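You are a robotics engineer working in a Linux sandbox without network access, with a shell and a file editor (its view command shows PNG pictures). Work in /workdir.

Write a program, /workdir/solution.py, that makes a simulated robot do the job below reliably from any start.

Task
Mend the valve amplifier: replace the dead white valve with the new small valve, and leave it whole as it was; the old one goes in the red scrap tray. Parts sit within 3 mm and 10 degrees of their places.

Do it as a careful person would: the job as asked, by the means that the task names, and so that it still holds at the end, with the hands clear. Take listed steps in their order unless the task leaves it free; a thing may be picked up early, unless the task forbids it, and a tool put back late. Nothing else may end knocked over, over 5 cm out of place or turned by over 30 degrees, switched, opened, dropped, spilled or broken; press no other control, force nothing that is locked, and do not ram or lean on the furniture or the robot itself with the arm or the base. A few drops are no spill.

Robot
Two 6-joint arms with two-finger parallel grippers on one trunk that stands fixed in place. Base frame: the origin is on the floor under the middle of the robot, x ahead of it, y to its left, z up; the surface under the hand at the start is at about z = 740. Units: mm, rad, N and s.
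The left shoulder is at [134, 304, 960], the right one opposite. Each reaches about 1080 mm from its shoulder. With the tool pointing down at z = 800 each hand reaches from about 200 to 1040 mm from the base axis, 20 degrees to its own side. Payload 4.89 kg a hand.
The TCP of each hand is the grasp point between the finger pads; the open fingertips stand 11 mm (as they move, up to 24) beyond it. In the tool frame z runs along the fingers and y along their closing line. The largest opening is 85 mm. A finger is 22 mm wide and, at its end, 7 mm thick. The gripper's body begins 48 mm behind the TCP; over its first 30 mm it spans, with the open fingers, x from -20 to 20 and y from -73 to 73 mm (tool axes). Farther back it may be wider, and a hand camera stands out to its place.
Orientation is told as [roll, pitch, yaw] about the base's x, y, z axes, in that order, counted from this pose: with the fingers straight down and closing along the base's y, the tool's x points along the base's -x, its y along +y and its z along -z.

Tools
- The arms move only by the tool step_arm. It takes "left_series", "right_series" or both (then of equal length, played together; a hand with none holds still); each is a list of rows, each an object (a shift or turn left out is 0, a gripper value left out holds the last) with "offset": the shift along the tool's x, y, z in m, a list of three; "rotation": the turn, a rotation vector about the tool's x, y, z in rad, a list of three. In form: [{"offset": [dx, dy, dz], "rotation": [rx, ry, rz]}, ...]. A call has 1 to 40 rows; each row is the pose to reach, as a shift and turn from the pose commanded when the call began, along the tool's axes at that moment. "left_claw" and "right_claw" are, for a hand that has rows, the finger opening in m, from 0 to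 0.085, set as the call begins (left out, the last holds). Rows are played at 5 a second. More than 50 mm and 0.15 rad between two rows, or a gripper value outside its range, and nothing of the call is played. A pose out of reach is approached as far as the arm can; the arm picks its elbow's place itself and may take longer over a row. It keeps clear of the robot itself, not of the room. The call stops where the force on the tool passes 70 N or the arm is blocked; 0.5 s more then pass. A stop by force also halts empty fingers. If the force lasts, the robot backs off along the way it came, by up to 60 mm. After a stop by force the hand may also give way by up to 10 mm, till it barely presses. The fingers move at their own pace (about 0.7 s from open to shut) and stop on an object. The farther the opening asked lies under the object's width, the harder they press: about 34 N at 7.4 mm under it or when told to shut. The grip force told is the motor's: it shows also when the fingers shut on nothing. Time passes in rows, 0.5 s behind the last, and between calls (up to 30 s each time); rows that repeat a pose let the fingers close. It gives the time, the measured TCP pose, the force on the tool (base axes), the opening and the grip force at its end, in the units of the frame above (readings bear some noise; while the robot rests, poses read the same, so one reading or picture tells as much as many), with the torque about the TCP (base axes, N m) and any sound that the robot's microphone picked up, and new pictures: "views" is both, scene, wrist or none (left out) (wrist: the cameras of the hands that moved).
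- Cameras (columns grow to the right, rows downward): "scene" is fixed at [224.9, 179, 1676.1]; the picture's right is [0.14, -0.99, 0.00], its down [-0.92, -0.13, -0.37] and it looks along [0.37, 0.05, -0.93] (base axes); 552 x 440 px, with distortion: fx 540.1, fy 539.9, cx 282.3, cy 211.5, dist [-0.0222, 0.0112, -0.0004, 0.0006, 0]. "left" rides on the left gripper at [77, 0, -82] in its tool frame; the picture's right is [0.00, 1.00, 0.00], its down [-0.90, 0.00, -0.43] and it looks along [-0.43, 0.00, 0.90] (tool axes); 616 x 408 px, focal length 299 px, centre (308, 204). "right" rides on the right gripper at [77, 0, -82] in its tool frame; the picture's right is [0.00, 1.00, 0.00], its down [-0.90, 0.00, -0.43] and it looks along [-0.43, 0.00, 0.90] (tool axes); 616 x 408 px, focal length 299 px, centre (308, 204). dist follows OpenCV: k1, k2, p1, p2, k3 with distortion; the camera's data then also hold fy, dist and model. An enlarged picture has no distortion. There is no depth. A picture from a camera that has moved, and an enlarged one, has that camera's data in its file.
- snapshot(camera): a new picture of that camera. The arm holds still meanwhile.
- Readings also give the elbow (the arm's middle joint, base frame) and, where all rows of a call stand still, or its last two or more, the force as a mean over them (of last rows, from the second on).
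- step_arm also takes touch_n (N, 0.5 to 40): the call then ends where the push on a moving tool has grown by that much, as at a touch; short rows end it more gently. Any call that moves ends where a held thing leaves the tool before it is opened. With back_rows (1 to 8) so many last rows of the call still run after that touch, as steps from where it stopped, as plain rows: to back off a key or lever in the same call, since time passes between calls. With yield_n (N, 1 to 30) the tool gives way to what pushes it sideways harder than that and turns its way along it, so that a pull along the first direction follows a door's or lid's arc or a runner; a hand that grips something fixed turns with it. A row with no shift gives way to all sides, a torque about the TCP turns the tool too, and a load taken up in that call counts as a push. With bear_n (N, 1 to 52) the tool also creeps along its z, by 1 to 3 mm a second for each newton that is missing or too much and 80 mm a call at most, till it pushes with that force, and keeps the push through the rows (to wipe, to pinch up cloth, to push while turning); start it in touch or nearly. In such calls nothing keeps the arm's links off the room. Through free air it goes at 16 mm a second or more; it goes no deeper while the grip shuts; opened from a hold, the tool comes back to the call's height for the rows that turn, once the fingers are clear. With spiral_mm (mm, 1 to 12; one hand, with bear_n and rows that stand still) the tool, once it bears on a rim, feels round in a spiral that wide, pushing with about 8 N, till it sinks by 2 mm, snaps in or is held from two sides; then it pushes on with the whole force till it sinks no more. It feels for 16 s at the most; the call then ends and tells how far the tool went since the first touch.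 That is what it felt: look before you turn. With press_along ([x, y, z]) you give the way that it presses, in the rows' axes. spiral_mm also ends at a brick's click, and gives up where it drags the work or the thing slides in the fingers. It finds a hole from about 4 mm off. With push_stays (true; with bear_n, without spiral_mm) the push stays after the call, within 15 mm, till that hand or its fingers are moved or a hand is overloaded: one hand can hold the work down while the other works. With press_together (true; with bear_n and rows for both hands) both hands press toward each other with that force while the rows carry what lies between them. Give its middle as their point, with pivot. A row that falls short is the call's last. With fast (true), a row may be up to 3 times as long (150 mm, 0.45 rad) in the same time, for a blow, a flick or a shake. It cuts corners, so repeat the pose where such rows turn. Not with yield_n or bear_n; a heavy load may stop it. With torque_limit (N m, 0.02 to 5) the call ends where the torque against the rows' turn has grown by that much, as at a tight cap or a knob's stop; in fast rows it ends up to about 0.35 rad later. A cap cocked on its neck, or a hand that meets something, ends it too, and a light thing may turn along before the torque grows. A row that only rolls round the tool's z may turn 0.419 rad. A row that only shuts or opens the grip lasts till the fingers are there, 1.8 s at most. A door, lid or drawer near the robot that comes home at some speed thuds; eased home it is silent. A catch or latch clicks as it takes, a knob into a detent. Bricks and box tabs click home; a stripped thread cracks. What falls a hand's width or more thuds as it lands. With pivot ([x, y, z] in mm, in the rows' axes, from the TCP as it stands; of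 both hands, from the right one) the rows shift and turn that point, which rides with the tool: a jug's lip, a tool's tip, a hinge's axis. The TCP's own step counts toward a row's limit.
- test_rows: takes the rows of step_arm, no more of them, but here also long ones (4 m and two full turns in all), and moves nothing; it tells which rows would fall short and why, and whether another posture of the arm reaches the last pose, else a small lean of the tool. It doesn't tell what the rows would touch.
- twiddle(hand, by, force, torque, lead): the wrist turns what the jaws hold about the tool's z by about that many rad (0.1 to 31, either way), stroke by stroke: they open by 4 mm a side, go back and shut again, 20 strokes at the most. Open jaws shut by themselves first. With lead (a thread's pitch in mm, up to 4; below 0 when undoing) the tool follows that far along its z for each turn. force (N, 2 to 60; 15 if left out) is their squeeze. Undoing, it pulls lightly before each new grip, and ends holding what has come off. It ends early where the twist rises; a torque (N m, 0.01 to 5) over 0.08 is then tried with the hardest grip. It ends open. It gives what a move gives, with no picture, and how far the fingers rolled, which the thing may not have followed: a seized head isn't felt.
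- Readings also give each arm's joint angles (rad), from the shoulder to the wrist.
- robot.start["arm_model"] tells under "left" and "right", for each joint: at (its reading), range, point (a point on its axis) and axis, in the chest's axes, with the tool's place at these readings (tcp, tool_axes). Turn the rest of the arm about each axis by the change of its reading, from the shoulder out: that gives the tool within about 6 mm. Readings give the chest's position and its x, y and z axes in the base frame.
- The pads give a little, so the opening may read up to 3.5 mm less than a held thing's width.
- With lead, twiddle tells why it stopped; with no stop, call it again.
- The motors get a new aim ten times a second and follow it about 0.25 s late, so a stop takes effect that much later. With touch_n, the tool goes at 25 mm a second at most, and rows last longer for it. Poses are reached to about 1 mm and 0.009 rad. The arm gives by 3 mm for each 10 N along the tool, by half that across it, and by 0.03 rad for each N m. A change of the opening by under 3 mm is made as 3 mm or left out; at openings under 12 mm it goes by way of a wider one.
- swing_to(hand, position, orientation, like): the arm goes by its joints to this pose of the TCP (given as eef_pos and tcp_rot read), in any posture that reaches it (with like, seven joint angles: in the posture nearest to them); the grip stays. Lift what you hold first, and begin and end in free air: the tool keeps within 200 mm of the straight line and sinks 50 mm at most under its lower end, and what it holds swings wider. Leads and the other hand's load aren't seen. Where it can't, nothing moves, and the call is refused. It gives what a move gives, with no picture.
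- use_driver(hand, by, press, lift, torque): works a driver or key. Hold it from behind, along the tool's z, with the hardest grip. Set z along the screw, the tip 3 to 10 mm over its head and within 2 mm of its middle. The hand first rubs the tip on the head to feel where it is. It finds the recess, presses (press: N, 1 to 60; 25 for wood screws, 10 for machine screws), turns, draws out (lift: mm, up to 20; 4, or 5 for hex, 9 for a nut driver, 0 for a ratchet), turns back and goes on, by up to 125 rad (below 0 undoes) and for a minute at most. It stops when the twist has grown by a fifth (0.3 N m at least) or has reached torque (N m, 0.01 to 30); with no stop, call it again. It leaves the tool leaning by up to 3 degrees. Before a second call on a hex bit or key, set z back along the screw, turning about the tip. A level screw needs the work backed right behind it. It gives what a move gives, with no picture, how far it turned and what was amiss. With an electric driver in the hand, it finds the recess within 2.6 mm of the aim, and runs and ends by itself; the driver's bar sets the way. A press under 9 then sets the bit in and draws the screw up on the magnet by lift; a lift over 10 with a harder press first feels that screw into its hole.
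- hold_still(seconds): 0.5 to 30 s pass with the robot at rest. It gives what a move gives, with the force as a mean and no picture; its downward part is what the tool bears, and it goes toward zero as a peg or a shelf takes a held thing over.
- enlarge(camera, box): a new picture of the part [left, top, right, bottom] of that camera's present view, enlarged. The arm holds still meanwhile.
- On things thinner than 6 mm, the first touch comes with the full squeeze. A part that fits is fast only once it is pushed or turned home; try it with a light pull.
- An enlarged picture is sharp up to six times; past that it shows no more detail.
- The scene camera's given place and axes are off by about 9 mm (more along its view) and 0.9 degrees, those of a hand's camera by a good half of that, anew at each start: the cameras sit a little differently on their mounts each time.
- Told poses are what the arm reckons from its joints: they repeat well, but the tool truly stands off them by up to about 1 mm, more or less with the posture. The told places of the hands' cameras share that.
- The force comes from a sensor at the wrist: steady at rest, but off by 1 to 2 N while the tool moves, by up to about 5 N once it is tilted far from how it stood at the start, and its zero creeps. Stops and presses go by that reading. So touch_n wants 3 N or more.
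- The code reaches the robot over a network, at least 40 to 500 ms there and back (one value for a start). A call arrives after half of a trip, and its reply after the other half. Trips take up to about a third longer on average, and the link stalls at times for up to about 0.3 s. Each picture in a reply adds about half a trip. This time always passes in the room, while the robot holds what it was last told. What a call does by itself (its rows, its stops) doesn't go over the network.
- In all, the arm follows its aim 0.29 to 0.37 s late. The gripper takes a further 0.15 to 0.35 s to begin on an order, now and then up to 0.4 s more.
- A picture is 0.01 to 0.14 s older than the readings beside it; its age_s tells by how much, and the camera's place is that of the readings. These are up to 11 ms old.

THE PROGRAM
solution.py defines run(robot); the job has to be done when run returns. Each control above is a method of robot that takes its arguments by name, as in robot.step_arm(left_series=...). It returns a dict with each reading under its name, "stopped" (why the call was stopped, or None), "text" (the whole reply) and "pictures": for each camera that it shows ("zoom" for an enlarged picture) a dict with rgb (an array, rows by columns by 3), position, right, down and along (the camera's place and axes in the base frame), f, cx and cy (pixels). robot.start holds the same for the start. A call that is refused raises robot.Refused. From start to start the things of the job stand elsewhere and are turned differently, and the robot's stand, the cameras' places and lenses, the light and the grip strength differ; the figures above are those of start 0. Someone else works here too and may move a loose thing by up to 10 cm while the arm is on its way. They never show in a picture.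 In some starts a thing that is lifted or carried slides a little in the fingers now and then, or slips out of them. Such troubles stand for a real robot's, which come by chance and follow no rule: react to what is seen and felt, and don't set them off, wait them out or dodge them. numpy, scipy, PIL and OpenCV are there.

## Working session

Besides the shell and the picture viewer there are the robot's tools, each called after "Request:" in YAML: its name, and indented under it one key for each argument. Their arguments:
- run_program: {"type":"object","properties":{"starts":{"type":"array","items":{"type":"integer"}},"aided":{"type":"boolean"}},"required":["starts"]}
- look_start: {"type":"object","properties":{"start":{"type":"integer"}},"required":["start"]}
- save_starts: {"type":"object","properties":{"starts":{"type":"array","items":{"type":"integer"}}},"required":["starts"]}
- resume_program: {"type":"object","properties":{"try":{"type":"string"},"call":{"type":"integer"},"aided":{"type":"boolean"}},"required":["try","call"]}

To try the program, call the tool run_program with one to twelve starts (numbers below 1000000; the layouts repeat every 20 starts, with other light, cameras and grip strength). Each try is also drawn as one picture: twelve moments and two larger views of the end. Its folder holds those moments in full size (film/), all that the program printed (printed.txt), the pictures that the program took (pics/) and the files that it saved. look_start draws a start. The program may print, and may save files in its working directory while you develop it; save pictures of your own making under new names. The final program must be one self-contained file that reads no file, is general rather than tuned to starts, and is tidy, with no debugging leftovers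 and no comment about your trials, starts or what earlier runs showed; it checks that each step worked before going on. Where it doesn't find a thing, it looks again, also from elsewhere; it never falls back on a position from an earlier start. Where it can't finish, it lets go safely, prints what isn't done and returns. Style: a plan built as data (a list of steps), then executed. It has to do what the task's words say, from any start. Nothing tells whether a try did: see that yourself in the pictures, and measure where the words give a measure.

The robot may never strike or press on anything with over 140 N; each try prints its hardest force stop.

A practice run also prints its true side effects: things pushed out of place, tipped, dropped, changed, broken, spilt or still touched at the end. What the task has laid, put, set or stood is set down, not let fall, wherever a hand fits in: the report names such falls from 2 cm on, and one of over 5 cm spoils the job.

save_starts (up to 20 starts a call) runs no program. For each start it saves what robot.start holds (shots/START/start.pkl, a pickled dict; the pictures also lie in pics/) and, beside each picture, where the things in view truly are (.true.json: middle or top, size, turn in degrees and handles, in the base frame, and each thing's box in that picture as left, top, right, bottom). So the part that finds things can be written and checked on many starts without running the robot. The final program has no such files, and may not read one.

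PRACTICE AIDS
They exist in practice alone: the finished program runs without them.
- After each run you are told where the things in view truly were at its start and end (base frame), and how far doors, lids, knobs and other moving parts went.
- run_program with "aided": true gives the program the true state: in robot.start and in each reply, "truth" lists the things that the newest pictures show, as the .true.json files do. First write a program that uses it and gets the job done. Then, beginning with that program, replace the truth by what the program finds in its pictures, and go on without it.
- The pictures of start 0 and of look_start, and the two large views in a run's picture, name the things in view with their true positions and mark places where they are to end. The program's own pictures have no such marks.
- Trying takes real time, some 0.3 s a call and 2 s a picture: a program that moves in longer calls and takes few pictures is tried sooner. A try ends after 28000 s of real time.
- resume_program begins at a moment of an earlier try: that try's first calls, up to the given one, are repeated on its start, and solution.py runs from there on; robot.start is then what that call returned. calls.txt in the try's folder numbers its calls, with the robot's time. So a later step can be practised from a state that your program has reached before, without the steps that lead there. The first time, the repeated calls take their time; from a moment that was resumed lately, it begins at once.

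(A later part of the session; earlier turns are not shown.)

```bash
cd /workdir; wc -l dev/p*.py; cat dev/p1_motion.py
```

```text
  540 dev/p1_motion.py
  524 dev/p2_vision.py
  771 dev/p3_job.py
 1835 total
"""Replace the dead valve of a valve amplifier with the left hand.

The can comes off and is stood on the bench, the dead valve is laid in the tray, the new one is
stood in its wooden block, taken again from above with its stripe toward the hand camera and
pushed home, and the can goes back on. Lengths are in mm, poses are 4 x 4 matrices in the base
frame. A part's own frame has its origin at its foot and z along its axis.
"""
import contextlib
import copy
import itertools
import math
from collections import namedtuple
from dataclasses import dataclass

import cv2
import numpy as np
from scipy.spatial.transform import Rotation

TABLE = 740.0
DECK = TABLE + 55.0
BLOCK_TOP = TABLE + 22.0
TRAY_FLOOR = TABLE + 4.0
SPIGOT = 14.0
PAD_TIP = 22.0
FULLY_OPEN = 85.0
STRADDLE = 18.0
LEANS = np.radians([40, 33, 47, 55, 26, 19])

# A drum is a round piece of a part whose outline shows as a step in one of a picture's maps.
# Ledges are more edges that show from above: radius, height, and 1 if lighter outside, else -1.
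Drum = namedtuple("Drum", "radius lip low high is_top channel step ledges", defaults=[()])
# Radius is where the fingers hold, girth what it lies on; stations are places for a side grip.
# Seat is the height of its foot over the deck when it is home, least the likeness that tells it.
Kind = namedtuple("Kind", "length radius girth seat stations least drum")
COLLAR_AND_MICAS = ((16.5, 38.0, 1), (13.75, 37.0, -1), (12.1, 44.3, -1), (12.1, 66.6, -1))
VALVE = Kind(86.0, 14.5, 16.0, 1.0, (54, 61, 68), 0.52, Drum(16.0, 0.0, 14.5, 36.5, False, 0, 0.3, COLLAR_AND_MICAS))
CAN = Kind(92.0, 20.0, 20.5, 0.0, (55, 70, 40), 0.62, Drum(19.85, 0.6, 0.0, 91.7, True, 1, 0.35))
HOLE = Drum(11.4, 0.0, 22.0, 22.0, True, 0, 0.6)

# The amplifier about its small socket, x away from the front: centre, half sizes, rounding.
CHASSIS = [((38, 55, DECK - 28), (85, 170, 28), 0)]
FITTINGS = [
    ((-54, 30, DECK - 28), (8, 125, 11), 0),
    ((0, 0, DECK + 7), (15, 15, 6), 2),
    ((80, 45, DECK + 30), (38, 36, 30), 0),
    ((82, 165, DECK + 36), (41, 43, 36), 0),
    ((87, -85, DECK + 25), (0, 0, 27), 18),
    ((0, 117, DECK + 45), (0, 0, 43), 19),
    ((0, 177, DECK + 45), (0, 0, 43), 19),
]
PEDALS = [((230, -560, TABLE + 45), (90, 270, 45), 0)]
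LEAFLET_SHEET = [((10, 0, 148), (12, 214, 152), 0)]
TRAY_WALLS = [((0, 0, 2), (65, 45, 2), 0)] + [box for side in (-1, 1) for box in (
    ((side * 63.5, 0, 16), (1.5, 45, 16), 0), ((0, side * 43.5, 16), (65, 1.5, 16), 0))]
TRUNK = [((-20, 0, 420), (170, 520, 420), 0), ((60, 420, 900), (0, 0, 70), 80)]

X, Y, Z = np.eye(3)


class Trouble(Exception):
    """A step did not work out; it may be tried again."""


class NoRoom(Trouble):
    """None of the poses that would do is in reach and clear."""


# ---------------------------------------------------------------------------------- geometry

def unit(v):
    return v / np.linalg.norm(v, axis=-1, keepdims=True)


def rigid(position=(0, 0, 0), turn=(0, 0, 0)):
    pose = np.eye(4)
    pose[:3, :3] = cv2.Rodrigues(np.array(turn, float))[0]
    pose[:3, 3] = position
    return pose


def spin(angle):
    return rigid(turn=Z * angle)


def frame(position, z, x):
    z = unit(np.asarray(z, float))
    x = unit(x - z * (z @ x))
    pose = rigid(position)
    pose[:3, :3] = np.column_stack([x, np.cross(z, x), z])
    return pose


def moved(pose, shift):
    return rigid(shift) @ pose


def turned(pose, pivot, turn):
    return rigid(pivot, turn) @ moved(pose, -pivot)


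def place(pose, points):
    return np.asarray(points, float) @ pose[:3, :3].T + pose[:3, 3]


def apart(one, other):
    """How far two poses lie apart as seen from above."""
    return float(np.linalg.norm((one - other)[:2, 3]))


def inverse(pose):
    return np.linalg.inv(pose)


def turn_of(pose):
    return Rotation.from_matrix(pose[:3, :3]).as_rotvec()


def heading(angle):
    return np.array([math.cos(angle), math.sin(angle), 0.0])


def bearing(v):
    return math.atan2(v[1], v[0])


def wrap(angle):
    return (angle + math.pi) % math.tau - math.pi


def degrees(*angles):
    return [math.radians(a) for a in angles]


def circle(count):
    return np.arange(count) * math.tau / count


def lying(kind, x, y, yaw, floor=TABLE):
    """A part on its side with its middle over (x, y), its top toward yaw and its x axis up."""
    return frame(np.array([x, y, floor + kind.girth]) - heading(yaw) * kind.length / 2, heading(yaw), Z)


def attitude(yaw, pitch=0.0, roll=0.0):
    """The tool's turn, counted from fingers down and camera toward the robot."""
    return spin(yaw) @ rigid(turn=Y * pitch) @ rigid(turn=X * roll) @ rigid(turn=Y * math.pi)


def middle(kind, pose):
    return place(pose, Z * kind.length / 2)


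def between(start, end, stride, swing, long_way=False):
    """Poses on a straight line from start to end, with the twist about the tool's z kept apart."""
    z0, z1 = start[:3, 2], end[:3, 2]
    axis = np.cross(z0, z1)
    tilt = axis / max(np.linalg.norm(axis), 1e-9) * math.atan2(np.linalg.norm(axis), z0 @ z1)
    rest = inverse(rigid(turn=tilt) @ start) @ end
    twist = bearing(rest[:3, 0])
    if long_way:
        twist -= math.copysign(math.tau, twist)
    shift = end[:3, 3] - start[:3, 3]
    count = math.ceil(max(np.linalg.norm(shift) / stride, math.hypot(np.linalg.norm(tilt), twist) / swing, 1))
    poses = []
    for part in np.arange(1, count + 1) / count:
        pose = rigid(turn=tilt * part) @ start @ spin(twist * part)
        pose[:3, 3] = start[:3, 3] + shift * part
        poses.append(pose)
    return poses


# ------------------------------------------------------------------------------------- the arm

class Linkage:
    """One arm's kinematics, from the model that the robot tells."""

    JOINTS = [0, 1, 3, 4, 5, 6]

    def __init__(self, start, side):
        model, chest = start["arm_model"][side], np.array(start["chest position"])
        self.home = np.array(model["at"])[self.JOINTS]
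        self.low, self.high = (np.array(model["range"])[self.JOINTS] + [0.08, -0.08]).T
        self.low[2], self.low[4], self.high[4] = 0.4, 0.45, 2.5
        self.points = np.array(model["point"])[self.JOINTS] + chest
        self.axes = unit(np.array(model["axis"])[self.JOINTS])
        self.tool = frame(model["tcp"] + chest, model["tool_axes"][2], np.array(model["tool_axes"][0]))
        self.wariness = 0.0

    def forward(self, angles):
        turn, shift, points, axes = np.eye(3), np.zeros(3), [], []
        for point, axis, angle in zip(self.points, self.axes, angles - self.home):
            points.append(turn @ point + shift)
            axes.append(turn @ axis)
            turn = turn @ cv2.Rodrigues(axis * angle)[0]
            shift = points[-1] - turn @ point
        chain = rigid(shift)
        chain[:3, :3] = turn
        return chain @ self.tool, np.array(points), np.array(axes)

    def solve(self, pose, near=None):
        """Joint angles for a pose: next to the angles given, else in the arm's usual posture."""
        angles = (self.home if near is None else near).copy()
        if near is None:
            angles[5] += bearing((inverse(self.tool) @ pose)[:3, 0]) * (self.axes[5] @ self.tool[:3, 2])
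        for _ in range(25):
            reached, points, axes = self.forward(angles)
            error = np.r_[(pose - reached)[:3, 3] / 300, cv2.Rodrigues(pose[:3, :3] @ reached[:3, :3].T)[0].ravel()]
            if np.linalg.norm(error) < 2e-3:
                if near is None:
                    angles[5] = wrap(angles[5])
                return angles if np.all((self.low < angles) & (angles < self.high)) else None
            slope = np.vstack([np.cross(axes, reached[:3, 3] - points).T / 300, axes.T])
            step = np.linalg.solve(slope.T @ slope + 1e-4 * np.eye(6), slope.T @ error)
            angles += step * min(1.0, 0.5 / np.abs(step).max())
        return None

    def balls(self, angles):
        """Forearm and wrist as spheres (x, y, z, radius), with room to spare."""
        tool, (_, _, elbow, wrist, knuckle, hand), axes = self.forward(angles)
        heel = hand + tool[:3, 2] * ((knuckle - hand) @ tool[:3, 2])
        forearm = [np.r_[elbow + (wrist - elbow) * t, 72 - 20 * t] for t in np.linspace(0, 1, 7)]
        housings = [np.r_[p, 54] for p in (wrist + 20 * unit(wrist - knuckle), (wrist + knuckle) / 2,
                                           knuckle - 10 * axes[4], (knuckle + heel) / 2, heel - 15 * tool[:3, 2], hand)]
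        return np.array(forearm + housings + [np.r_[wrist + 50 * unit(wrist - elbow), 64]]) + [0, 0, 0, self.wariness]


def hand_balls(opening):
    """Fingers, gripper and camera as spheres in the tool frame; the first 16 are the pads."""
    half, drawn = opening / 2, 11 * max(0.0, (opening - 35) / 50) ** 2
    pads = [(x, s * (half + y), z - drawn, r) for s in (-1, 1) for x, y, z, r in (
        (-7, 4, 18, 4), (7, 4, 18, 4), (-5, 5, 8, 6), (5, 5, 8, 6),
        (-5, 6, -2, 7), (5, 6, -2, 7), (-5, 6, -12, 7), (5, 6, -12, 7))]
    links = [(0, s * y, z, r) for s in (-1, 1) for y, z, r in (
        (half + 18, -32 - drawn, 15), (half + 5, -38 - drawn, 19), (half / 2 + 36, -56 - drawn, 17),
        (55, -80 - drawn, 19), (18, -72, 26))]
    body = [(0, 0, -115, 46), (0, 0, -150, 46), (0, 0, -190, 48), (-43, 0, -95, 26), (-43, 0, -118, 26),
            (82, 0, -102, 30), (55, 0, -120, 18)]
    return np.array(pads + links + body, float)


def finger_boxes(pose, opening):
    """What the fingers cover in a picture: the two pads, then the links."""
    balls = hand_balls(opening)
    pads = [(pose @ rigid((0, side * (opening / 2 + 4), balls[0, 2] - 16)), np.array([11, 4, 20]), 0)
            for side in (-1, 1)]
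    return pads + ball_boxes(pose, balls[16:26])


def carried(pose, balls):
    return np.column_stack([place(pose, balls[:, :3]), balls[:, 3]])


def ball_boxes(pose, balls):
    return [(pose @ rigid(ball[:3]), np.zeros(3), ball[3]) for ball in balls]


def part_balls(kind, pose):
    return carried(pose, np.array([(0, 0, z, kind.girth) for z in np.linspace(10, kind.length - 10, 5)]))


class Arm:
    """Plays poses on one arm and keeps its latest readings."""

    def __init__(self, robot, side):
        self.robot, self.side, self.reading = robot, side, robot.start
        self.linkage = Linkage(robot.start, side)
        self.aim = self.pose
        self.heard = ""
        self.watch = None

    @property
    def pose(self):
        pose = rigid(self.reading[self.side + "_eef_pos"])
        pose[:3, :3] = Rotation.from_euler("xyz", self.reading[self.side + "_tcp_rot"]).as_matrix() * [-1, 1, -1]
        return pose

    @property
    def angles(self):
        return np.array(self.reading[self.side + "_joint angles"])[Linkage.JOINTS]

    @property
    def opening(self):
        return self.reading[self.side + "_opening"]

    @property
    def downward(self):
        """The way down in the tool's axes."""
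        return (-self.aim[2, :3]).tolist()

    def play(self, poses, claw=None, **options):
        """Go through the poses. Returns why the robot stopped early, or None."""
        for first in range(0, len(poses), 40):
            chunk, back = poses[first:first + 40], inverse(self.aim)
            rows = [{"offset": ((back @ p)[:3, 3] / 1000).tolist(), "rotation": turn_of(back @ p).tolist()}
                    for p in chunk]
            order = {self.side + "_series": rows}
            if claw is not None:
                order[self.side + "_claw"] = claw / 1000
            self.reading = self.robot.step_arm(**order, **options)
            self.heard += " " + str(self.reading.get("heard", ""))
            gap = inverse(chunk[-1]) @ self.pose
            if self.reading["stopped"] or "bear_n" in options or np.linalg.norm(gap[:3, 3]) > 4:
                self.aim = self.pose
            else:
                self.aim = chunk[-1] @ rigid(gap[:3, 3] * 0.4, turn_of(gap) * 0.4)
            if "blocked" in (self.reading["stopped"] or ""):
                self.linkage.wariness = min(self.linkage.wariness + 8, 16)
            if self.watch:
                self.watch()
            if self.reading["stopped"]:
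                return self.reading["stopped"]
        return None

    def line(self, goal, stride=25.0, swing=0.1, rest=0, **options):
        return self.play(between(self.aim, goal, stride, swing) + [goal] * rest, **options)

    def fingers(self, opening):
        self.play([self.aim] * 3, claw=opening)


# ------------------------------------------------------------------------------------ the room

class Room:
    """What is known to stand about, as named groups of rounded boxes."""

    def __init__(self):
        self.groups = {}
        self.put("table", np.eye(4), [((1000, 0, TABLE - 50), (2000, 2000, 50), 0)])
        self.put("trunk", np.eye(4), TRUNK)

    def put(self, name, pose, boxes):
        self.groups[name] = [(pose @ rigid(centre), np.array(half, float), rounding)
                             for centre, half, rounding in boxes]

    def put_part(self, name, kind, pose):
        self.put(name, pose, [((0, 0, kind.length / 2), (0, 0, kind.length / 2 - 12), kind.girth)])

    def forget(self, name):
        self.groups.pop(name, None)

    def boxes(self, ignore=()):
        return [box for name, group in self.groups.items() if name not in ignore for box in group]

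    def gaps(self, points, ignore=()):
        """How far each point is from the nearest thing."""
        poses, halves, roundings = (np.array(column) for column in zip(*self.boxes(ignore)))
        beyond = np.abs((points - poses[:, None, :3, 3]) @ poses[:, :3, :3]) - halves[:, None]
        distance = np.linalg.norm(np.maximum(beyond, 0), axis=2) + np.minimum(beyond.max(axis=2), 0)
        return (distance - roundings[:, None]).min(axis=0)

    def clearance(self, balls, ignore=()):
        return float((self.gaps(balls[:, :3], ignore) - balls[:, 3]).min())


Option = namedtuple("Option", "cost poses note", defaults=[None])


class Pilot:
    """Chooses poses and ways for the working arm that keep clear of the room."""

    def __init__(self, arm, room):
        self.arm, self.room = arm, room
        self.load = np.zeros((0, 4))
        self.crossings = []

    def clearance(self, pose, angles, opening, ignore=(), loaded=False):
        hand = carried(pose, np.vstack([hand_balls(opening), self.load]) if loaded else hand_balls(opening))
        links = self.arm.linkage.balls(angles)
        folded = np.linalg.norm(hand[:, None, :3] - links[:8, :3], axis=2) - hand[:, 3:] - links[:8, 3]
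        low = self.room.clearance(hand[:16], ignore)
        rest = self.room.clearance(np.vstack([hand[16:], links]), ignore)
        spare = self.room.clearance(np.vstack([hand, links]), (*ignore, "table"))
        return min(low, rest, folded.min()), spare

    def choose(self, options, opening, ignore=(), sequel=None, wanted=15.0):
        """The best option whose poses are all in reach and clear, or None. Sequel adds to its cost."""
        best, least = None, math.inf
        for option in sorted(options, key=lambda o: o.cost):
            if option.cost >= least:
                break
            angles, room_left = None, wanted
            for pose in option.poses:
                angles = self.arm.linkage.solve(pose, angles)
                hard, spare = (-1, 0) if angles is None else self.clearance(pose, angles, opening, ignore)
                if hard < 0:
                    break
                room_left = min(room_left, spare)
            else:
                cost = option.cost + 2 * (1 - room_left / wanted) + 0.1 * np.abs(angles - self.arm.angles).max()
                if sequel and cost < least:
                    cost += sequel(option.note)
                if cost < least:
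                    best, least = option, cost
        return best and best._replace(cost=least)

    def ways(self, start, goal):
        """Lists of corners to go by, the short and low ones first."""
        def over(pose, height, where=None):
            return moved(pose, np.r_[(pose[:2, 3] if where is None else where), height] - pose[:3, 3])

        def inward(pose, height):
            return over(pose, height, pose[:2, 3] + 70 * unit(self.arm.linkage.points[0, :2] - pose[:2, 3]))

        def effort(corners):
            points = np.array([c[:3, 3] for c in [start] + corners])
            return np.linalg.norm(np.diff(points, axis=0), axis=1).sum() + 3 * bool(len(self.load)) * points[:, 2].max()

        ways = [[goal]]
        for rise in (0, 25, 55, 90, 140, 200):
            height = max(start[2, 3], goal[2, 3]) + rise
            ways += [[up(start, height), down(goal, height), goal]
                     for up, down in itertools.product((over, inward), repeat=2)]
            for spot in self.crossings:
                ways.append([over(start, height), over(start, height, spot), over(goal, height, spot),
                             over(goal, height), goal])
                ways += [[over(start, height), over(end, height, spot), over(goal, height), goal]
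                         for end in (start, goal)]
        return sorted(ways, key=effort)

    def route(self, goal, opening, ignore=(), margin=6.0):
        start, first, last = self.arm.aim, self.arm.angles, self.arm.linkage.solve(goal)
        if last is None:
            return None
        ends = [(pose, self.clearance(pose, angles, opening, ignore, True)[0] - 1)
                for pose, angles in ((start, first), (goal, last))]
        stride, swing = (30.0, 0.12) if len(self.load) else (42.0, 0.14)

        def needed(pose):
            """The margin, but less near an end that is itself tight."""
            near = [(gap, apart(pose, end), np.linalg.norm((pose - end)[:3, 3])) for end, gap in ends]
            return min(margin, *(min(gap + 0.1 * aside, max(gap, 0.1 * way - 12, 0)) for gap, aside, way in near))

        def trace(poses, angles):
            for pose in poses:
                angles = self.arm.linkage.solve(pose, angles)
                if angles is None or self.clearance(pose, angles, opening, ignore, True)[0] < needed(pose):
                    return None
            return angles

        for corners in self.ways(start, goal):
            poses, angles = [start], first
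            for corner in corners:
                if np.allclose(corner, poses[-1], atol=1e-3):
                    continue
                turning = not np.allclose(corner[:3, :3], poses[-1][:3, :3], atol=0.02)
                for long_way in (False, True)[:1 + turning]:
                    leg = between(poses[-1], corner, stride, swing, long_way)
                    reached = trace(leg, angles)
                    if reached is not None:
                        poses, angles = poses + leg + [corner], reached
                        break
                else:
                    break
            else:
                return poses[1:] or [goal]
        return None

    def reach(self, options, claw=None, ignore=(), opening=None, sequel=None):
        """Go to the first pose of the best option that there is a way to, and return that option."""
        options = list(options)
        for _ in range(5):
            best = self.choose(options, opening or claw or self.arm.opening, ignore, sequel)
            if best is None:
                break
            poses = self.route(best.poses[0], max(self.arm.opening, claw or 0))
            if poses is not None:
                self.follow(poses, claw)
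                return best
            options = [option for option in options if option.poses is not best.poses]
        raise NoRoom("the arm has no room there")

    def follow(self, poses, claw=None):
        def miss():
            return np.linalg.norm((self.arm.pose - poses[-1])[:3, 3])

        stopped = self.arm.play(poses + poses[-1:], claw)
        if not stopped and 5 < miss() < 15:
            stopped = self.arm.line(poses[-1], 3.0, touch_n=6)
        if stopped or miss() > 5:
            self.arm.line(moved(self.arm.aim, Z * 30), 10.0)
            raise Trouble("the arm did not get there: %s" % (stopped or "it fell short"))


# --------------------------------------------------------------------------------------- grips

def grip_on(station, depth, lean, flipped=False):
    """The tool in a part's frame, coming from its +x side and leaning over its top by lean.

    The tool's axis meets the part's at station, depth beyond the TCP. The camera is on the
    side of the part's foot unless flipped.
    """
    z = -X * math.cos(lean) - Z * math.sin(lean)
    x = X * math.sin(lean) - Z * math.cos(lean)
    return frame(Z * station - z * depth, z, -x if flipped else x)


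def side_grips(kind, leans, rolls=(0.0,), skews=(0.0,)):
    """Grips on a lying part that keep the fingertips just off the ground, each with its cost.

    A grip is rolled about the part's axis and skewed about the upright; the part follows a skew.
    """
    for lean, roll, skew, station, flipped in itertools.product(leans, rolls, skews, kind.stations, (False, True)):
        corner = 11 * abs(math.sin(lean)) * math.cos(roll) + (kind.radius + 12) * abs(math.sin(roll))
        depth = PAD_TIP - (kind.girth - 3 - corner) / (math.cos(lean) * math.cos(roll))
        if depth < 19:
            cost = abs(lean - leans[0]) + 3 * abs(roll) + 4 * abs(skew) + abs(station - kind.stations[0]) / 20
            grip = spin(roll) @ grip_on(station, max(depth, 4.0), lean, flipped)
            yield cost + 0.2 * flipped, turned(grip, Z * station, X * skew)


def grips_round(kind, leans):
    """Side grips from all round a part that is about upright."""
    return [(cost + 0.2 * abs(wrap(yaw)), spin(yaw) @ grip)
            for yaw in circle(18) for cost, grip in side_grips(kind, leans)]


def straddles(kind):
    """Poses of the nearly shut fingers with their tips astride the back of a lying part."""
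    height = PAD_TIP + math.sqrt(kind.radius ** 2 - (STRADDLE / 2) ** 2)
    for lean, roll, station, flipped in itertools.product(
            degrees(0, 15, -15, 30, -30), degrees(0, 10, -10, 20, -20), (46, 26, 64), (False, True)):
        depth = (height + 11 * abs(math.sin(lean))) / math.cos(lean)
        yield abs(lean) + 2 * abs(roll) + abs(station - 46) / 50, spin(roll) @ grip_on(station, depth, lean, flipped)


def top_grips(kind):
    """Grips from above with the camera about on the side of the part's x axis; they lean only at need."""
    for turn, lean in itertools.product(degrees(*range(-45, 46, 15)), degrees(*range(-16, 17, 4))):
        yield abs(turn) + 6 * abs(lean), spin(turn) @ grip_on(kind.length - 24, 0.0, math.pi / 2 + lean)


def squared(grip):
    """The grip as it is once the pads have centred the part and lined it up between them."""
    part = inverse(grip)
    axis = unit(part[:3, 2] * [1, 0, 1])
    station = -part[:3, 3] @ part[:3, 2]
    return inverse(frame(place(part, Z * station) * [1, 0, 1] - axis * station, axis, part[:3, 0]))


def backed(pose, distance):
    return pose @ rigid(-Z * distance)
```

```bash
cd /workdir; cat dev/off.py; cat /tmp/t25.py; cat dev/build.sh; ls dev; ls runs | tail -20
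```

```text
"""offline access to a run's own pictures"""
import sys,json,glob,os,pickle
os.environ['OMP_NUM_THREADS']='1'; os.environ['OPENBLAS_NUM_THREADS']='1'
for _f in ('p1_motion','p2_vision','p3_job'): exec(compile(open(f'/workdir/dev/{_f}.py').read(),_f,'exec'))
np.set_printoptions(precision=2,suppress=True,linewidth=170)
def nums(run): return sorted(int(os.path.basename(f)[:3]) for f in glob.glob(f'/workdir/runs/{run}/pics/*_zoom.png'))
def pic(run,n):
    p=json.load(open(f'/workdir/runs/{run}/pics/{n:03d}_zoom.json')); p['rgb']=cv2.imread(f'/workdir/runs/{run}/pics/{n:03d}_zoom.png')[...,::-1].copy(); return p
def vw(run,n,err,target):
    p=pic(run,n); d=(np.array(target,float)-p['position'])@np.array(p['along']); return View(p,err,d)
def cal(run,sock):
    err=np.zeros(6); t=(*sock,DECK+60); ns=nums(run)[3:9]
    f=calibrate([vw(run,n,err,t) for n in ns],rigid((*sock,DECK)))
    return err,f
def clues(view,t,pose):
    return np.tanh(t.rule(**{k:view.means(place(pose,p)[None]) for k,p in t.probes.items()})).ravel()
def from_shot(s):
    T=s['told']; v=View(dict(position=T[:3,3],along=T[:3,2],right=T[:3,0],f=s['f'],cx=s['centre'][0]+.5,cy=s['centre'][1]+.5,rgb=s['rgb']),s['error'],s['f']/s['scale'])
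    b=s['blind']; h,w=s['rgb'].shape[:2]
    if b.ndim==1: b=np.unpackbits(b)[:h*w].reshape(h,w)
    b=b.astype(bool); v.sharp[b]=np.nan; v.soft[b]=np.nan
    return v
class _R:
    class Refused(Exception): pass
def job_of(run, start):
    r=_R(); r.start=pickle.load(open(f'/workdir/shots/{start%20}/start.pkl','rb')); s=pickle.load(open(f'/workdir/runs/{run}/state.pkl','rb'))
    j=Job(r); g=s['groups']; j.room.groups=g
    j.socket=frame(place(g['fittings'][1][0],-Z*7),Z,-g['chassis'][0][0][:3,0]); j.block=moved(g['block'][0][0],-Z*11); j.tray=moved(g['tray'][0][0],-Z*2)
    j.pilot.crossings=s['crossings']; return j
def why(j,pose,opening,ignore):
    a=j.arm.linkage.solve(pose)
    if a is None: return 'reach'
    hand=carried(pose,hand_balls(opening)); links=j.arm.linkage.balls(a); out=[]
    for n in j.room.groups:
        if n in ignore: continue
        ig=[k for k in j.room.groups if k!=n]
        for nm,b in (('pads',hand[:16]),('hand',hand[16:]),('links',links)):
            c=j.room.clearance(b,ig)
            if c<0: out.append('%s/%s %.0f'%(nm,n,c))
    return ' '.join(out) or 'ok'
exec(open('/workdir/dev/off.py').read())
S=pickle.load(open('/workdir/runs/033_start240/shots.pkl','rb'))
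j=job_of('033_start240',240); j.room.forget('new valve')
j.room.put_part('can',CAN,rigid((475,160,740)))
tool=S[40]['tool']; part=frame((45.9,-0.7,41.6),(-.86,0,-.51),np.array([.51,0,-.86])); grip=inverse(part)
j.arm.aim=tool; a=j.arm.linkage.solve(tool); print(a)
r=dict(j.arm.reading); q=np.array(r['left_joint angles']); q[Linkage.JOINTS]=a; r['left_joint angles']=q; j.arm.reading=r; r['left_opening']=28.4
j.note_grip(j.new,grip)
opts=list(j.placings(j.stands(j.new),grip,35))
for o in opts:
    b=j.pilot.choose([o],42)
    print('%.0f'%np.degrees(bearing(o.note[:3,0])),b and round(b.cost,2),[why(j,p,42,()) for p in o.poses], b and j.pilot.route(b.poses[0],28.4) is not None)
#!/bin/bash
cd /workdir; cat dev/p1_motion.py dev/p2_vision.py dev/p3_job.py > /tmp/final.py
if [ "$1" = final ]; then cp /tmp/final.py solution.py; else cat /tmp/final.py dev/hook.py $1 > solution.py; fi
python -m py_compile solution.py && rm -rf __pycache__ && wc -l /tmp/final.py
build.sh
collect.py
data.py
ed.py
errs.pkl
hook.py
inhand.py
kin.py
last.py
layouts.py
lg
lib0.py
load.py
lyset.py
mk
mock.py
mont.py
montage.py
multi.py
off.py
ortho.py
p1_motion.py
p2_vision.py
p3_job.py
shots.py
show.py
sum
valvefit.py
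valveset.py
valvetest.py
x_collect.py
x_drop.py
x_flip.py
x_gap.py
x_play.py
033_start246
033_start247
034_start248
034_start249
034_start250
034_start251
034_start252
034_start253
034_start256
034_start259
034_start265
034_start267
035_start254
035_start255
035_start260
035_start261
035_start262
035_start263
035_start264
035_start266
```

```bash
cd /workdir; cat dev/p3_job.py | sed -n 1,400p
```

```text
# ------------------------------------------------------------------------------------- the job

# Where, counted from the socket, the can is best stood and a part is best laid to be taken anew.
CAN_SPOT, SPARE_SPOT = (-150, 45), (-150, 180)


@dataclass(eq=False)
class Part:
    name: str
    kind: Kind
    where: str  # "socket", "loose" (in it, not home), "standing", "lying", "tray", "hand" or "lost"
    pose: np.ndarray = None

    @property
    def gape(self):
        return 2 * self.kind.girth + 16


class Bench:
    """What is known of the bench, and the looks that keep it up to date."""

    def __init__(self, robot):
        self.arm, self.room = Arm(robot, "left"), Room()
        self.pilot = Pilot(self.arm, self.room)
        self.eyes = Eyes(self.pilot)
        self.can = Part("can", CAN, "socket")
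        self.old = Part("dead valve", VALVE, "socket")
        self.new = Part("new valve", VALVE, "lost")
        self.socket = self.block = self.tray = self.held = self.grip = None
        self.grip_seen, self.overviews = False, []

    # ---- bookkeeping

    def near(self, x, y, z=TABLE):
        """A point counted from the socket: x away from the amplifier's front, y to the left."""
        return place(self.socket, (-x, -y, z - DECK))

    def seat(self, part):
        return moved(self.socket, Z * part.kind.seat)

    def perch(self):
        """Where a valve's foot is when it stands in the block."""
        return rigid((*self.block[:2, 3], BLOCK_TOP - SPIGOT))

    def held_pose(self):
        return self.arm.pose @ inverse(self.grip)

    def held_by_top(self):
        return self.grip[2, 2] < -0.9

    def note(self, part, where, pose=None):
        part.where, part.pose = where, part.pose if pose is None else pose
        self.room.forget(part.name)
        if where not in ("hand", "lost"):
            self.room.put_part(part.name, part.kind, part.pose)
        if self.held is part and where != "hand":
            self.held, self.pilot.load = None, np.zeros((0, 4))

    def note_grip(self, part, grip):
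        self.note(part, "hand")
        self.held, self.grip, self.pilot.load = part, grip, part_balls(part.kind, inverse(grip))

    def note_socket(self, pose):
        self.socket = frame((*pose[:2, 3], DECK), Z, pose[:3, 0])
        body = moved(self.socket, -Z * DECK) @ spin(math.pi)
        for name, boxes in (("chassis", CHASSIS), ("fittings", FITTINGS), ("pedals", PEDALS)):
            self.room.put(name, body, boxes)
        self.pilot.crossings = [self.near(-170, y)[:2] for y in (0, 170)]
        for part in (self.can, self.old):
            if part.where == "socket":
                self.note(part, "socket", self.seat(part))

    def note_block(self, pose):
        self.block = pose
        self.room.put("block", pose, [((0, 0, 11), (30, 30, 11), 0)])

    def note_tray(self, pose):
        self.tray = pose
        self.room.put("tray", pose, TRAY_WALLS)

    def lose(self, part, trouble):
        """Give a part up as lost. Till it is found it may stand anywhere about its last place."""
        self.note(part, "lost", self.held_pose() if self.held is part else None)
        x, y, z = middle(part.kind, part.pose)
        self.room.put("unseen", rigid((x, y, TABLE)), [((0, 0, 0), (25, 25, min(z + 45, DECK + 95) - TABLE), 0)])
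        return Trouble("the %s %s" % (part.name, trouble))

    # ---- looking

    def masked(self, view, shown=()):
        return view.without(self.room.boxes(("table", "trunk", "wall", "unseen", *shown)), 3.0)

    def glance(self, template, pose, shown, reach=12.0):
        """Look from where the hand is at a thing that ought to be at about this pose."""
        view = self.eyes.shoot(place(pose, template.centre), template.size + reach + 10)
        return pinpoint(self.masked(view, shown), template, pose, reach)

    def confirm(self, template, pose, shown):
        """Go and look closely at a thing that ought to be at about this pose: its pose, or None."""
        with contextlib.suppress(NoRoom):
            self.eyes.visit(place(pose, template.centre), 240)
            found = self.glance(template, pose, shown, 42.0)
            return found.pose if found.score > template.least else None

    def locate(self, name, template, last, usual, shown=()):
        """Look for the block or the tray: where it was last, then round about, also from other sides."""
        self.room.forget(name)
        pose = None if last is None else self.confirm(template, last, shown)
        around = usual if last is None else last[:3, 3]
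        for yaw in (0.0, 1.0, -1.0):
            with contextlib.suppress(NoRoom):
                if pose is None:
                    self.eyes.visit(around, 300 if self.held else 400, yaw)
                    found = search([self.masked(self.eyes.shoot(around), shown)], template, around, 220)
                    pose = self.confirm(template, found.pose, shown) if found.score > template.least - 0.15 else None
        if pose is None:
            raise Trouble("the %s is not to be seen" % name)
        return pose

    def find_block(self, template=BLOCK):
        self.note_block(self.locate("block", template, self.block, self.near(20, 300)))

    def find_tray(self):
        self.note_tray(self.locate("tray", TRAY, self.tray, self.near(20, -190), [self.old.name]))

    def find(self, part):
        """Look for a part: where it was last, then all over the bench."""
        was = part.where
        self.note(part, "lost")
        where, pose = "standing", self.find_in_holder(part)
        if pose is None:
            where, pose = "lying", self.find_on_bench(part, was != "lost")
        if part is self.can and pose[2, 2] > 0.97:
            where, pose = "standing", frame(pose[:3, 3], Z, self.socket[:3, 0])
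        if part is self.old and np.all(np.abs(place(inverse(self.tray), middle(VALVE, pose))) < (60, 40, 25)):
            where = "tray"
        if where == "standing" and apart(pose, self.socket) < 8:
            where = "loose"
        self.note(part, where, pose)
        self.room.forget("unseen")

    def find_in_holder(self, part):
        """Look for a valve that was last upright in or over the socket or the block."""
        found, upright = None, part.kind is VALVE and part.pose is not None and part.pose[2, 2] > 0.5
        if upright and apart(part.pose, self.socket) < 80:
            found = self.study(part, self.seat(part), (180, 250, 110), (0.7, 0.7, 5))
        elif upright and apart(part.pose, self.block) < 80:
            block, look = self.block, lambda: self.study(part, self.perch(), (270, 190, 340), (3, 3, 0.3))
            found = look()
            if not found:
                self.find_block(FILLED_BLOCK)
                if apart(block, self.block) > 6:
                    found = look()
                else:
                    self.note_block(block)
        return found and found.pose

    def find_on_bench(self, part, undisturbed):
        """Go over the bench piece by piece, the nearest first, and examine whatever looks like the part."""
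        last = self.near(0, 300) if part.pose is None else middle(part.kind, part.pose)
        pose = self.examine(part, last) if undisturbed else None
        pieces = [self.near(x, y) for x in (-160, 10, 180) for y in (-180, 90, 360)]
        pieces = [np.r_[last[:2], TABLE]] + sorted(pieces, key=lambda piece: np.linalg.norm(piece - last))
        ruled_out = []
        for (yaw, pitch), around in itertools.product(((0.0, 0.45), (0.7, 0.1)), pieces):
            view = None
            for _ in range(2):
                if pose is not None:
                    return pose
                with contextlib.suppress(NoRoom):
                    if view is None:
                        self.eyes.visit(around, 300, yaw, pitch, (0, -0.2))
                        view = self.eyes.shoot(around, 135)
                    found = self.hunt(part, [view], around, (90, 145), ruled_out)
                    if found.score < part.kind.least + 0.07:
                        break
                    ruled_out.append(middle(part.kind, found.pose))
                    pose = self.examine(part, ruled_out[-1])
        raise Trouble("the %s is not to be seen" % part.name)

    def hunt(self, part, views, around, reach, ruled_out=()):
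        inside = (self.old.name, self.new.name) if part is self.can else ()

        def gaps(points):
            fresh = np.all([np.linalg.norm((points - spot)[:, :2], axis=1) > 25 for spot in ruled_out], axis=0)
            return fresh * self.room.gaps(points, ("block", "tray", "leaflet", "wall", "trunk", "unseen", *inside))

        return hunt(views, part.kind, around, reach, gaps)

    def examine(self, part, around):
        """Look closely from three sides for a part about this point: its pose, or None."""
        views = []
        for yaw, pitch in ((1.2, -0.15), (-1.2, -0.15), (0.0, 0.35)):
            with contextlib.suppress(NoRoom):
                self.eyes.visit(around, 240, yaw, pitch, bulk=30)
                views.append(self.eyes.shoot(around, 105))
        found = self.hunt(part, views, around, (45, 45)) if views else Find(0.0, None)
        if found.score < part.kind.least or part.kind is VALVE and self.is_other(part, views, found.pose):
            return None
        edges = align_free(views, part.kind.drum, found.pose)
        return edges.pose if edges.score > 0.45 else found.pose

    def is_other(self, valve, views, pose):
        """Whether the valve seen at this pose is not the one looked for, but the other, moved by someone."""
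        other, white = self.new if valve is self.old else self.old, whiteness(views, pose)
        about = other.where in ("lying", "tray") and apart(other.pose, pose) < 180
        return about and (white > 0.65 if other is self.old else white < 0.2)

    def portrait(self, part, pose, own=False):
        drum = part.kind.drum
        return self.eyes.shoot(place(pose, Z * (drum.low + drum.high) / 2), (drum.high - drum.low) * 0.6 + 22, own)

    def sight(self, part, pose, play=(3.0, 3.0, 0.5)):
        """From where the hand is: how well an upright part shows near this pose, its pose, the view."""
        view = self.portrait(part, pose)
        finds = [align([view], part.kind.drum, sliding(moved(pose, Z * rise)), play) for rise in (0, 2 * play[2])]
        best = max(finds, key=lambda find: find.score - 0.01 * find.pose[2, 3])
        return best.score, best.pose, view

    def study(self, valve, foot, sides, play):
        """Look at an upright valve from these bearings till its stripe shows. None if there is no valve.

        The pose found has its x axis through the stripe, or else, with no score, to the side not seen.
        """
        unseen, at = np.zeros(3), None
        self.room.put_part("unseen", VALVE, foot)
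        for side in degrees(*sides):
            with contextlib.suppress(NoRoom):
                self.eyes.visit(place(foot, Z * 25), 170, wrap(side - math.pi), -0.25)
                score, pose, view = self.sight(valve, foot, play)
                if score > 0.5:
                    found = stripe(view, pose)
                    if found.score > 0.2:
                        return found
                    unseen, at = unseen + heading(bearing((pose - view.pose)[:3, 3])), pose[:3, 3]
        return None if at is None else Find(0.0, frame(at, Z, unseen))

    def inspect(self, play=None):
        """Measure how the held part sits in the fingers: within play, or else wherever it has slid."""
        part, tool, pose = self.held, self.arm.pose, self.held_pose()
        view = self.portrait(part, pose, True)
        if play is None:
            pose, play = search_held(view, part.kind.drum, tool, pose), (1.5, 0.4, 2.0, 0.03)
        found = align_held(view, part.kind.drum, tool, pose, play)
        self.grip_seen = found.score > 0.45
        if self.grip_seen:
            self.note_grip(part, inverse(found.pose) @ tool)
        return view

    def free_spots(self, wish, radius):
        """The best few bare places on the bench before the amplifier, with their costs."""
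        spots = []
        for x, y in itertools.product(range(-120, -211, -30), range(-135, 331, 45)):
            spot = self.near(x, y)
            probes = (spot + lattice(*[np.linspace(-radius, radius, 7)] * 2, [0]))[None]
            bare = any(view.means(probes).grain[0] < 0.02 for view in self.overviews)
            if self.room.clearance(np.array([[*spot, radius]]), ("table",)) > 0:
                spots.append((math.hypot(x - wish[0], y - wish[1]) / 100 + 3 * (not bare), spot))
        return sorted(spots, key=lambda spot: spot[0])[:6]


class Handler(Bench):
    """Picks parts up, carries them and puts them down."""

    def __init__(self, robot):
        super().__init__(robot)
        self.arm.watch, self.width = self.check_held, 0.0
        self.dice, self.misses, self.shifted = np.random.default_rng(0), 0, set()
        self.mishaps = (Trouble, robot.Refused, ValueError, cv2.error)

    def check_held(self):
        part = self.held
        if part and self.arm.opening < self.width - 2:
            trouble = self.lose(part, "has slipped out of the fingers")
            self.arm.line(moved(self.arm.aim, Z * 50), claw=part.gape)
            raise trouble

    # ---- places, as lists of (cost, pose)

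    def stands(self, part):
        """Where a part may be stood up: the can on the bare bench, a valve in the block."""
        spots = self.free_spots(CAN_SPOT, 45) if part is self.can else [(0.0, self.perch()[:3, 3])]
        return [(cost, rigid(spot, Z * yaw)) for cost, spot in spots for yaw in circle(24)]

    def beds(self):
        """Where the dead valve may be laid in the tray, best with its top toward the robot."""
        yaws = [(abs(turn), bearing(self.tray[:3, 0]) + half + turn)
                for half in (0, math.pi) for turn in degrees(0, 12, -12, 24, -24)]
        return [(cost + 0.3 * (1 + math.cos(yaw)), lying(VALVE, *self.tray[:2, 3], yaw, TRAY_FLOOR))
                for cost, yaw in yaws]

    def rests(self, part):
        """Where a part may be laid on the bare bench."""
        return [(cost + 0.2 * abs(yaw - math.pi), lying(part.kind, *spot[:2], yaw))
                for cost, spot in self.free_spots(SPARE_SPOT, 65) for yaw in circle(12)]

    @staticmethod
    def placings(places, grip, hover, sag=0.0):
        """Options to put a part down with this grip; a lying one is rolled till the hand is on top."""
        for cost, pose in places:
            if pose[2, 2] < 0.5:
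                pose, sag = pose @ spin(-bearing(-grip[:3, 2])), 0.0
                tips = place(pose @ grip, lattice((-11, 11), [0], [PAD_TIP]))[:, 2].min()
                pose = moved(pose, Z * np.clip(TABLE + 1 - tips, 0, 15))
            goal = pose @ grip
            yield Option(cost, [moved(goal, Z * hover), moved(goal, -Z * sag), backed(goal, 55)], pose)

    @staticmethod
    def takings(pose, grips, lift):
        """Options to take a part that is at this pose."""
        for cost, grip in grips:
            yield Option(cost, [backed(pose @ grip, 55), pose @ grip, moved(pose @ grip, Z * lift)], grip)

    def sequel(self, part, places):
        """A function that tells what it costs to put the part at one of these places with a grip."""
        known = {}

        def cost(grip):
            key = (round(grip[2, 0], 1), round(grip[2, 2], 1), round(grip[2, 3] / 4))
            if key not in known:
                best = self.pilot.choose(self.placings(places, grip, 40, 7.0), part.gape - 6, (part.name,))
                known[key] = best.cost if best else math.inf
            return known[key]

        return cost

    # ---- picking up

    def approach(self, part, grips, lift, sequel=None, wider=0.0):
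        """Take the open fingers to just before the part, for the best grip that catches nothing else."""
        inside = (self.old.name, self.new.name) if part is self.can and part.where != "lying" else ()
        ignore, gape, shut = (part.name, *inside), part.gape + wider, 2 * part.kind.radius
        swept = np.vstack([hand_balls(width)[:16] for width in (shut, (shut + gape) / 2)])
        grips = [(cost + min(self.misses, 3) * self.dice.random(), grip) for cost, grip in grips
                 if self.room.clearance(carried(part.pose @ grip, swept), (*ignore, "table")) > -1]
        return self.pilot.reach(self.takings(part.pose, grips, lift), gape, ignore, sequel=sequel).note

    def grasp(self, part, grip, lift):
        """From just before the part: go in, shut the fingers and lift it."""
        goal, upright = part.pose @ grip, part.pose[2, 2] > 0.5
        width = 2 * (part.kind.girth if place(grip, Z * 12)[2] < 38 else part.kind.radius)
        self.arm.line(backed(goal, 40), rest=1)
        blocked = self.arm.line(goal, 5.0, touch_n=10)
        if not blocked:
            self.arm.fingers(2 * part.kind.radius - 10)
        if blocked or not -4 < self.arm.opening - width < 2:
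            self.misses += 1
            self.arm.fingers(max(part.gape, self.arm.opening))
            self.arm.line(backed(goal, 55), 10.0)
            raise self.lose(part, "did not come between the fingers")
        self.misses, self.width = 0, min(self.arm.opening, 2 * part.kind.radius)
        self.note_grip(part, squared(inverse(part.pose) @ self.arm.pose))
        self.inspect((2.0, 0.7, 0.4, 0.02) if upright else (0.7, 0.7, 3.0, 0.02))
        self.lift(lift)

    def lift(self, height):
        """Draw the held part straight up till it is seen to have risen this far, should it slide."""
        goal = self.held_pose()[2, 3] + height
        for _ in range(3):
            loose, top = (moved(self.arm.aim, Z * rise) for rise in (min(height, 16), height))
            self.arm.play(between(self.arm.aim, loose, 2.5, 0.1) + between(loose, top, 12, 0.1))
            self.inspect()
            height = goal - self.held_pose()[2, 3] if self.grip_seen else 20
            if height < 4:
                return

    def pick_up(self, part, places, steady):
        """Pick a lying part up so that it can be put at one of these places; lay it better at need.

        Unless it is known to be steady, see just before the grasp that it is still there.
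        """
        rolls, any_lean = degrees(0, 8, -8, 16, -16), degrees(0, 12, -12, 24, -24, 36, -36, 46, -46)
        anywhere = part.kind._replace(stations=(*part.kind.stations, 25))
        choices = [(side_grips(part.kind, LEANS, rolls), self.sequel(part, places), 0),
                   (side_grips(anywhere, any_lean, rolls), None, 0),
                   (grips_round(part.kind, any_lean) if abs(part.pose[2, 2]) > 0.7 else [], None, 0),
                   (side_grips(anywhere, any_lean, rolls[:3], degrees(15, -15, 25, -25)), None, 10),
                   (side_grips(anywhere, any_lean, rolls, degrees(0, 10, -10)), None, -9)]
        for grips, sequel, wider in choices:
            with contextlib.suppress(NoRoom):
                grip = self.approach(part, grips, 40, sequel, wider)
                break
        else:
            return self.make_room(part)
        if not steady and self.sight(part, part.pose, (2, 2, 1))[0] < 0.35:
            raise self.lose(part, "is not where it was")
        self.grasp(part, grip, 40)
        if not sequel:
            self.lay_better(places)

    def make_room(self, part):
        """Draw the tray or the block, once, a little away from a part wedged beside it; else draw the part out."""
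        balls = part_balls(part.kind, part.pose)
        for name, pose, face, find in (("tray", self.tray, TRAY_FLOOR, self.find_tray),
                                       ("block", self.block, BLOCK_TOP, self.find_block)):
            if name not in self.shifted and self.room.clearance(balls, set(self.room.groups) - {name}) < 12:
                self.shifted.add(name)
                shift = 32 * unit(min((pose[:3, 3] - balls[:, :3]) * [1, 1, 0], key=np.linalg.norm))
```

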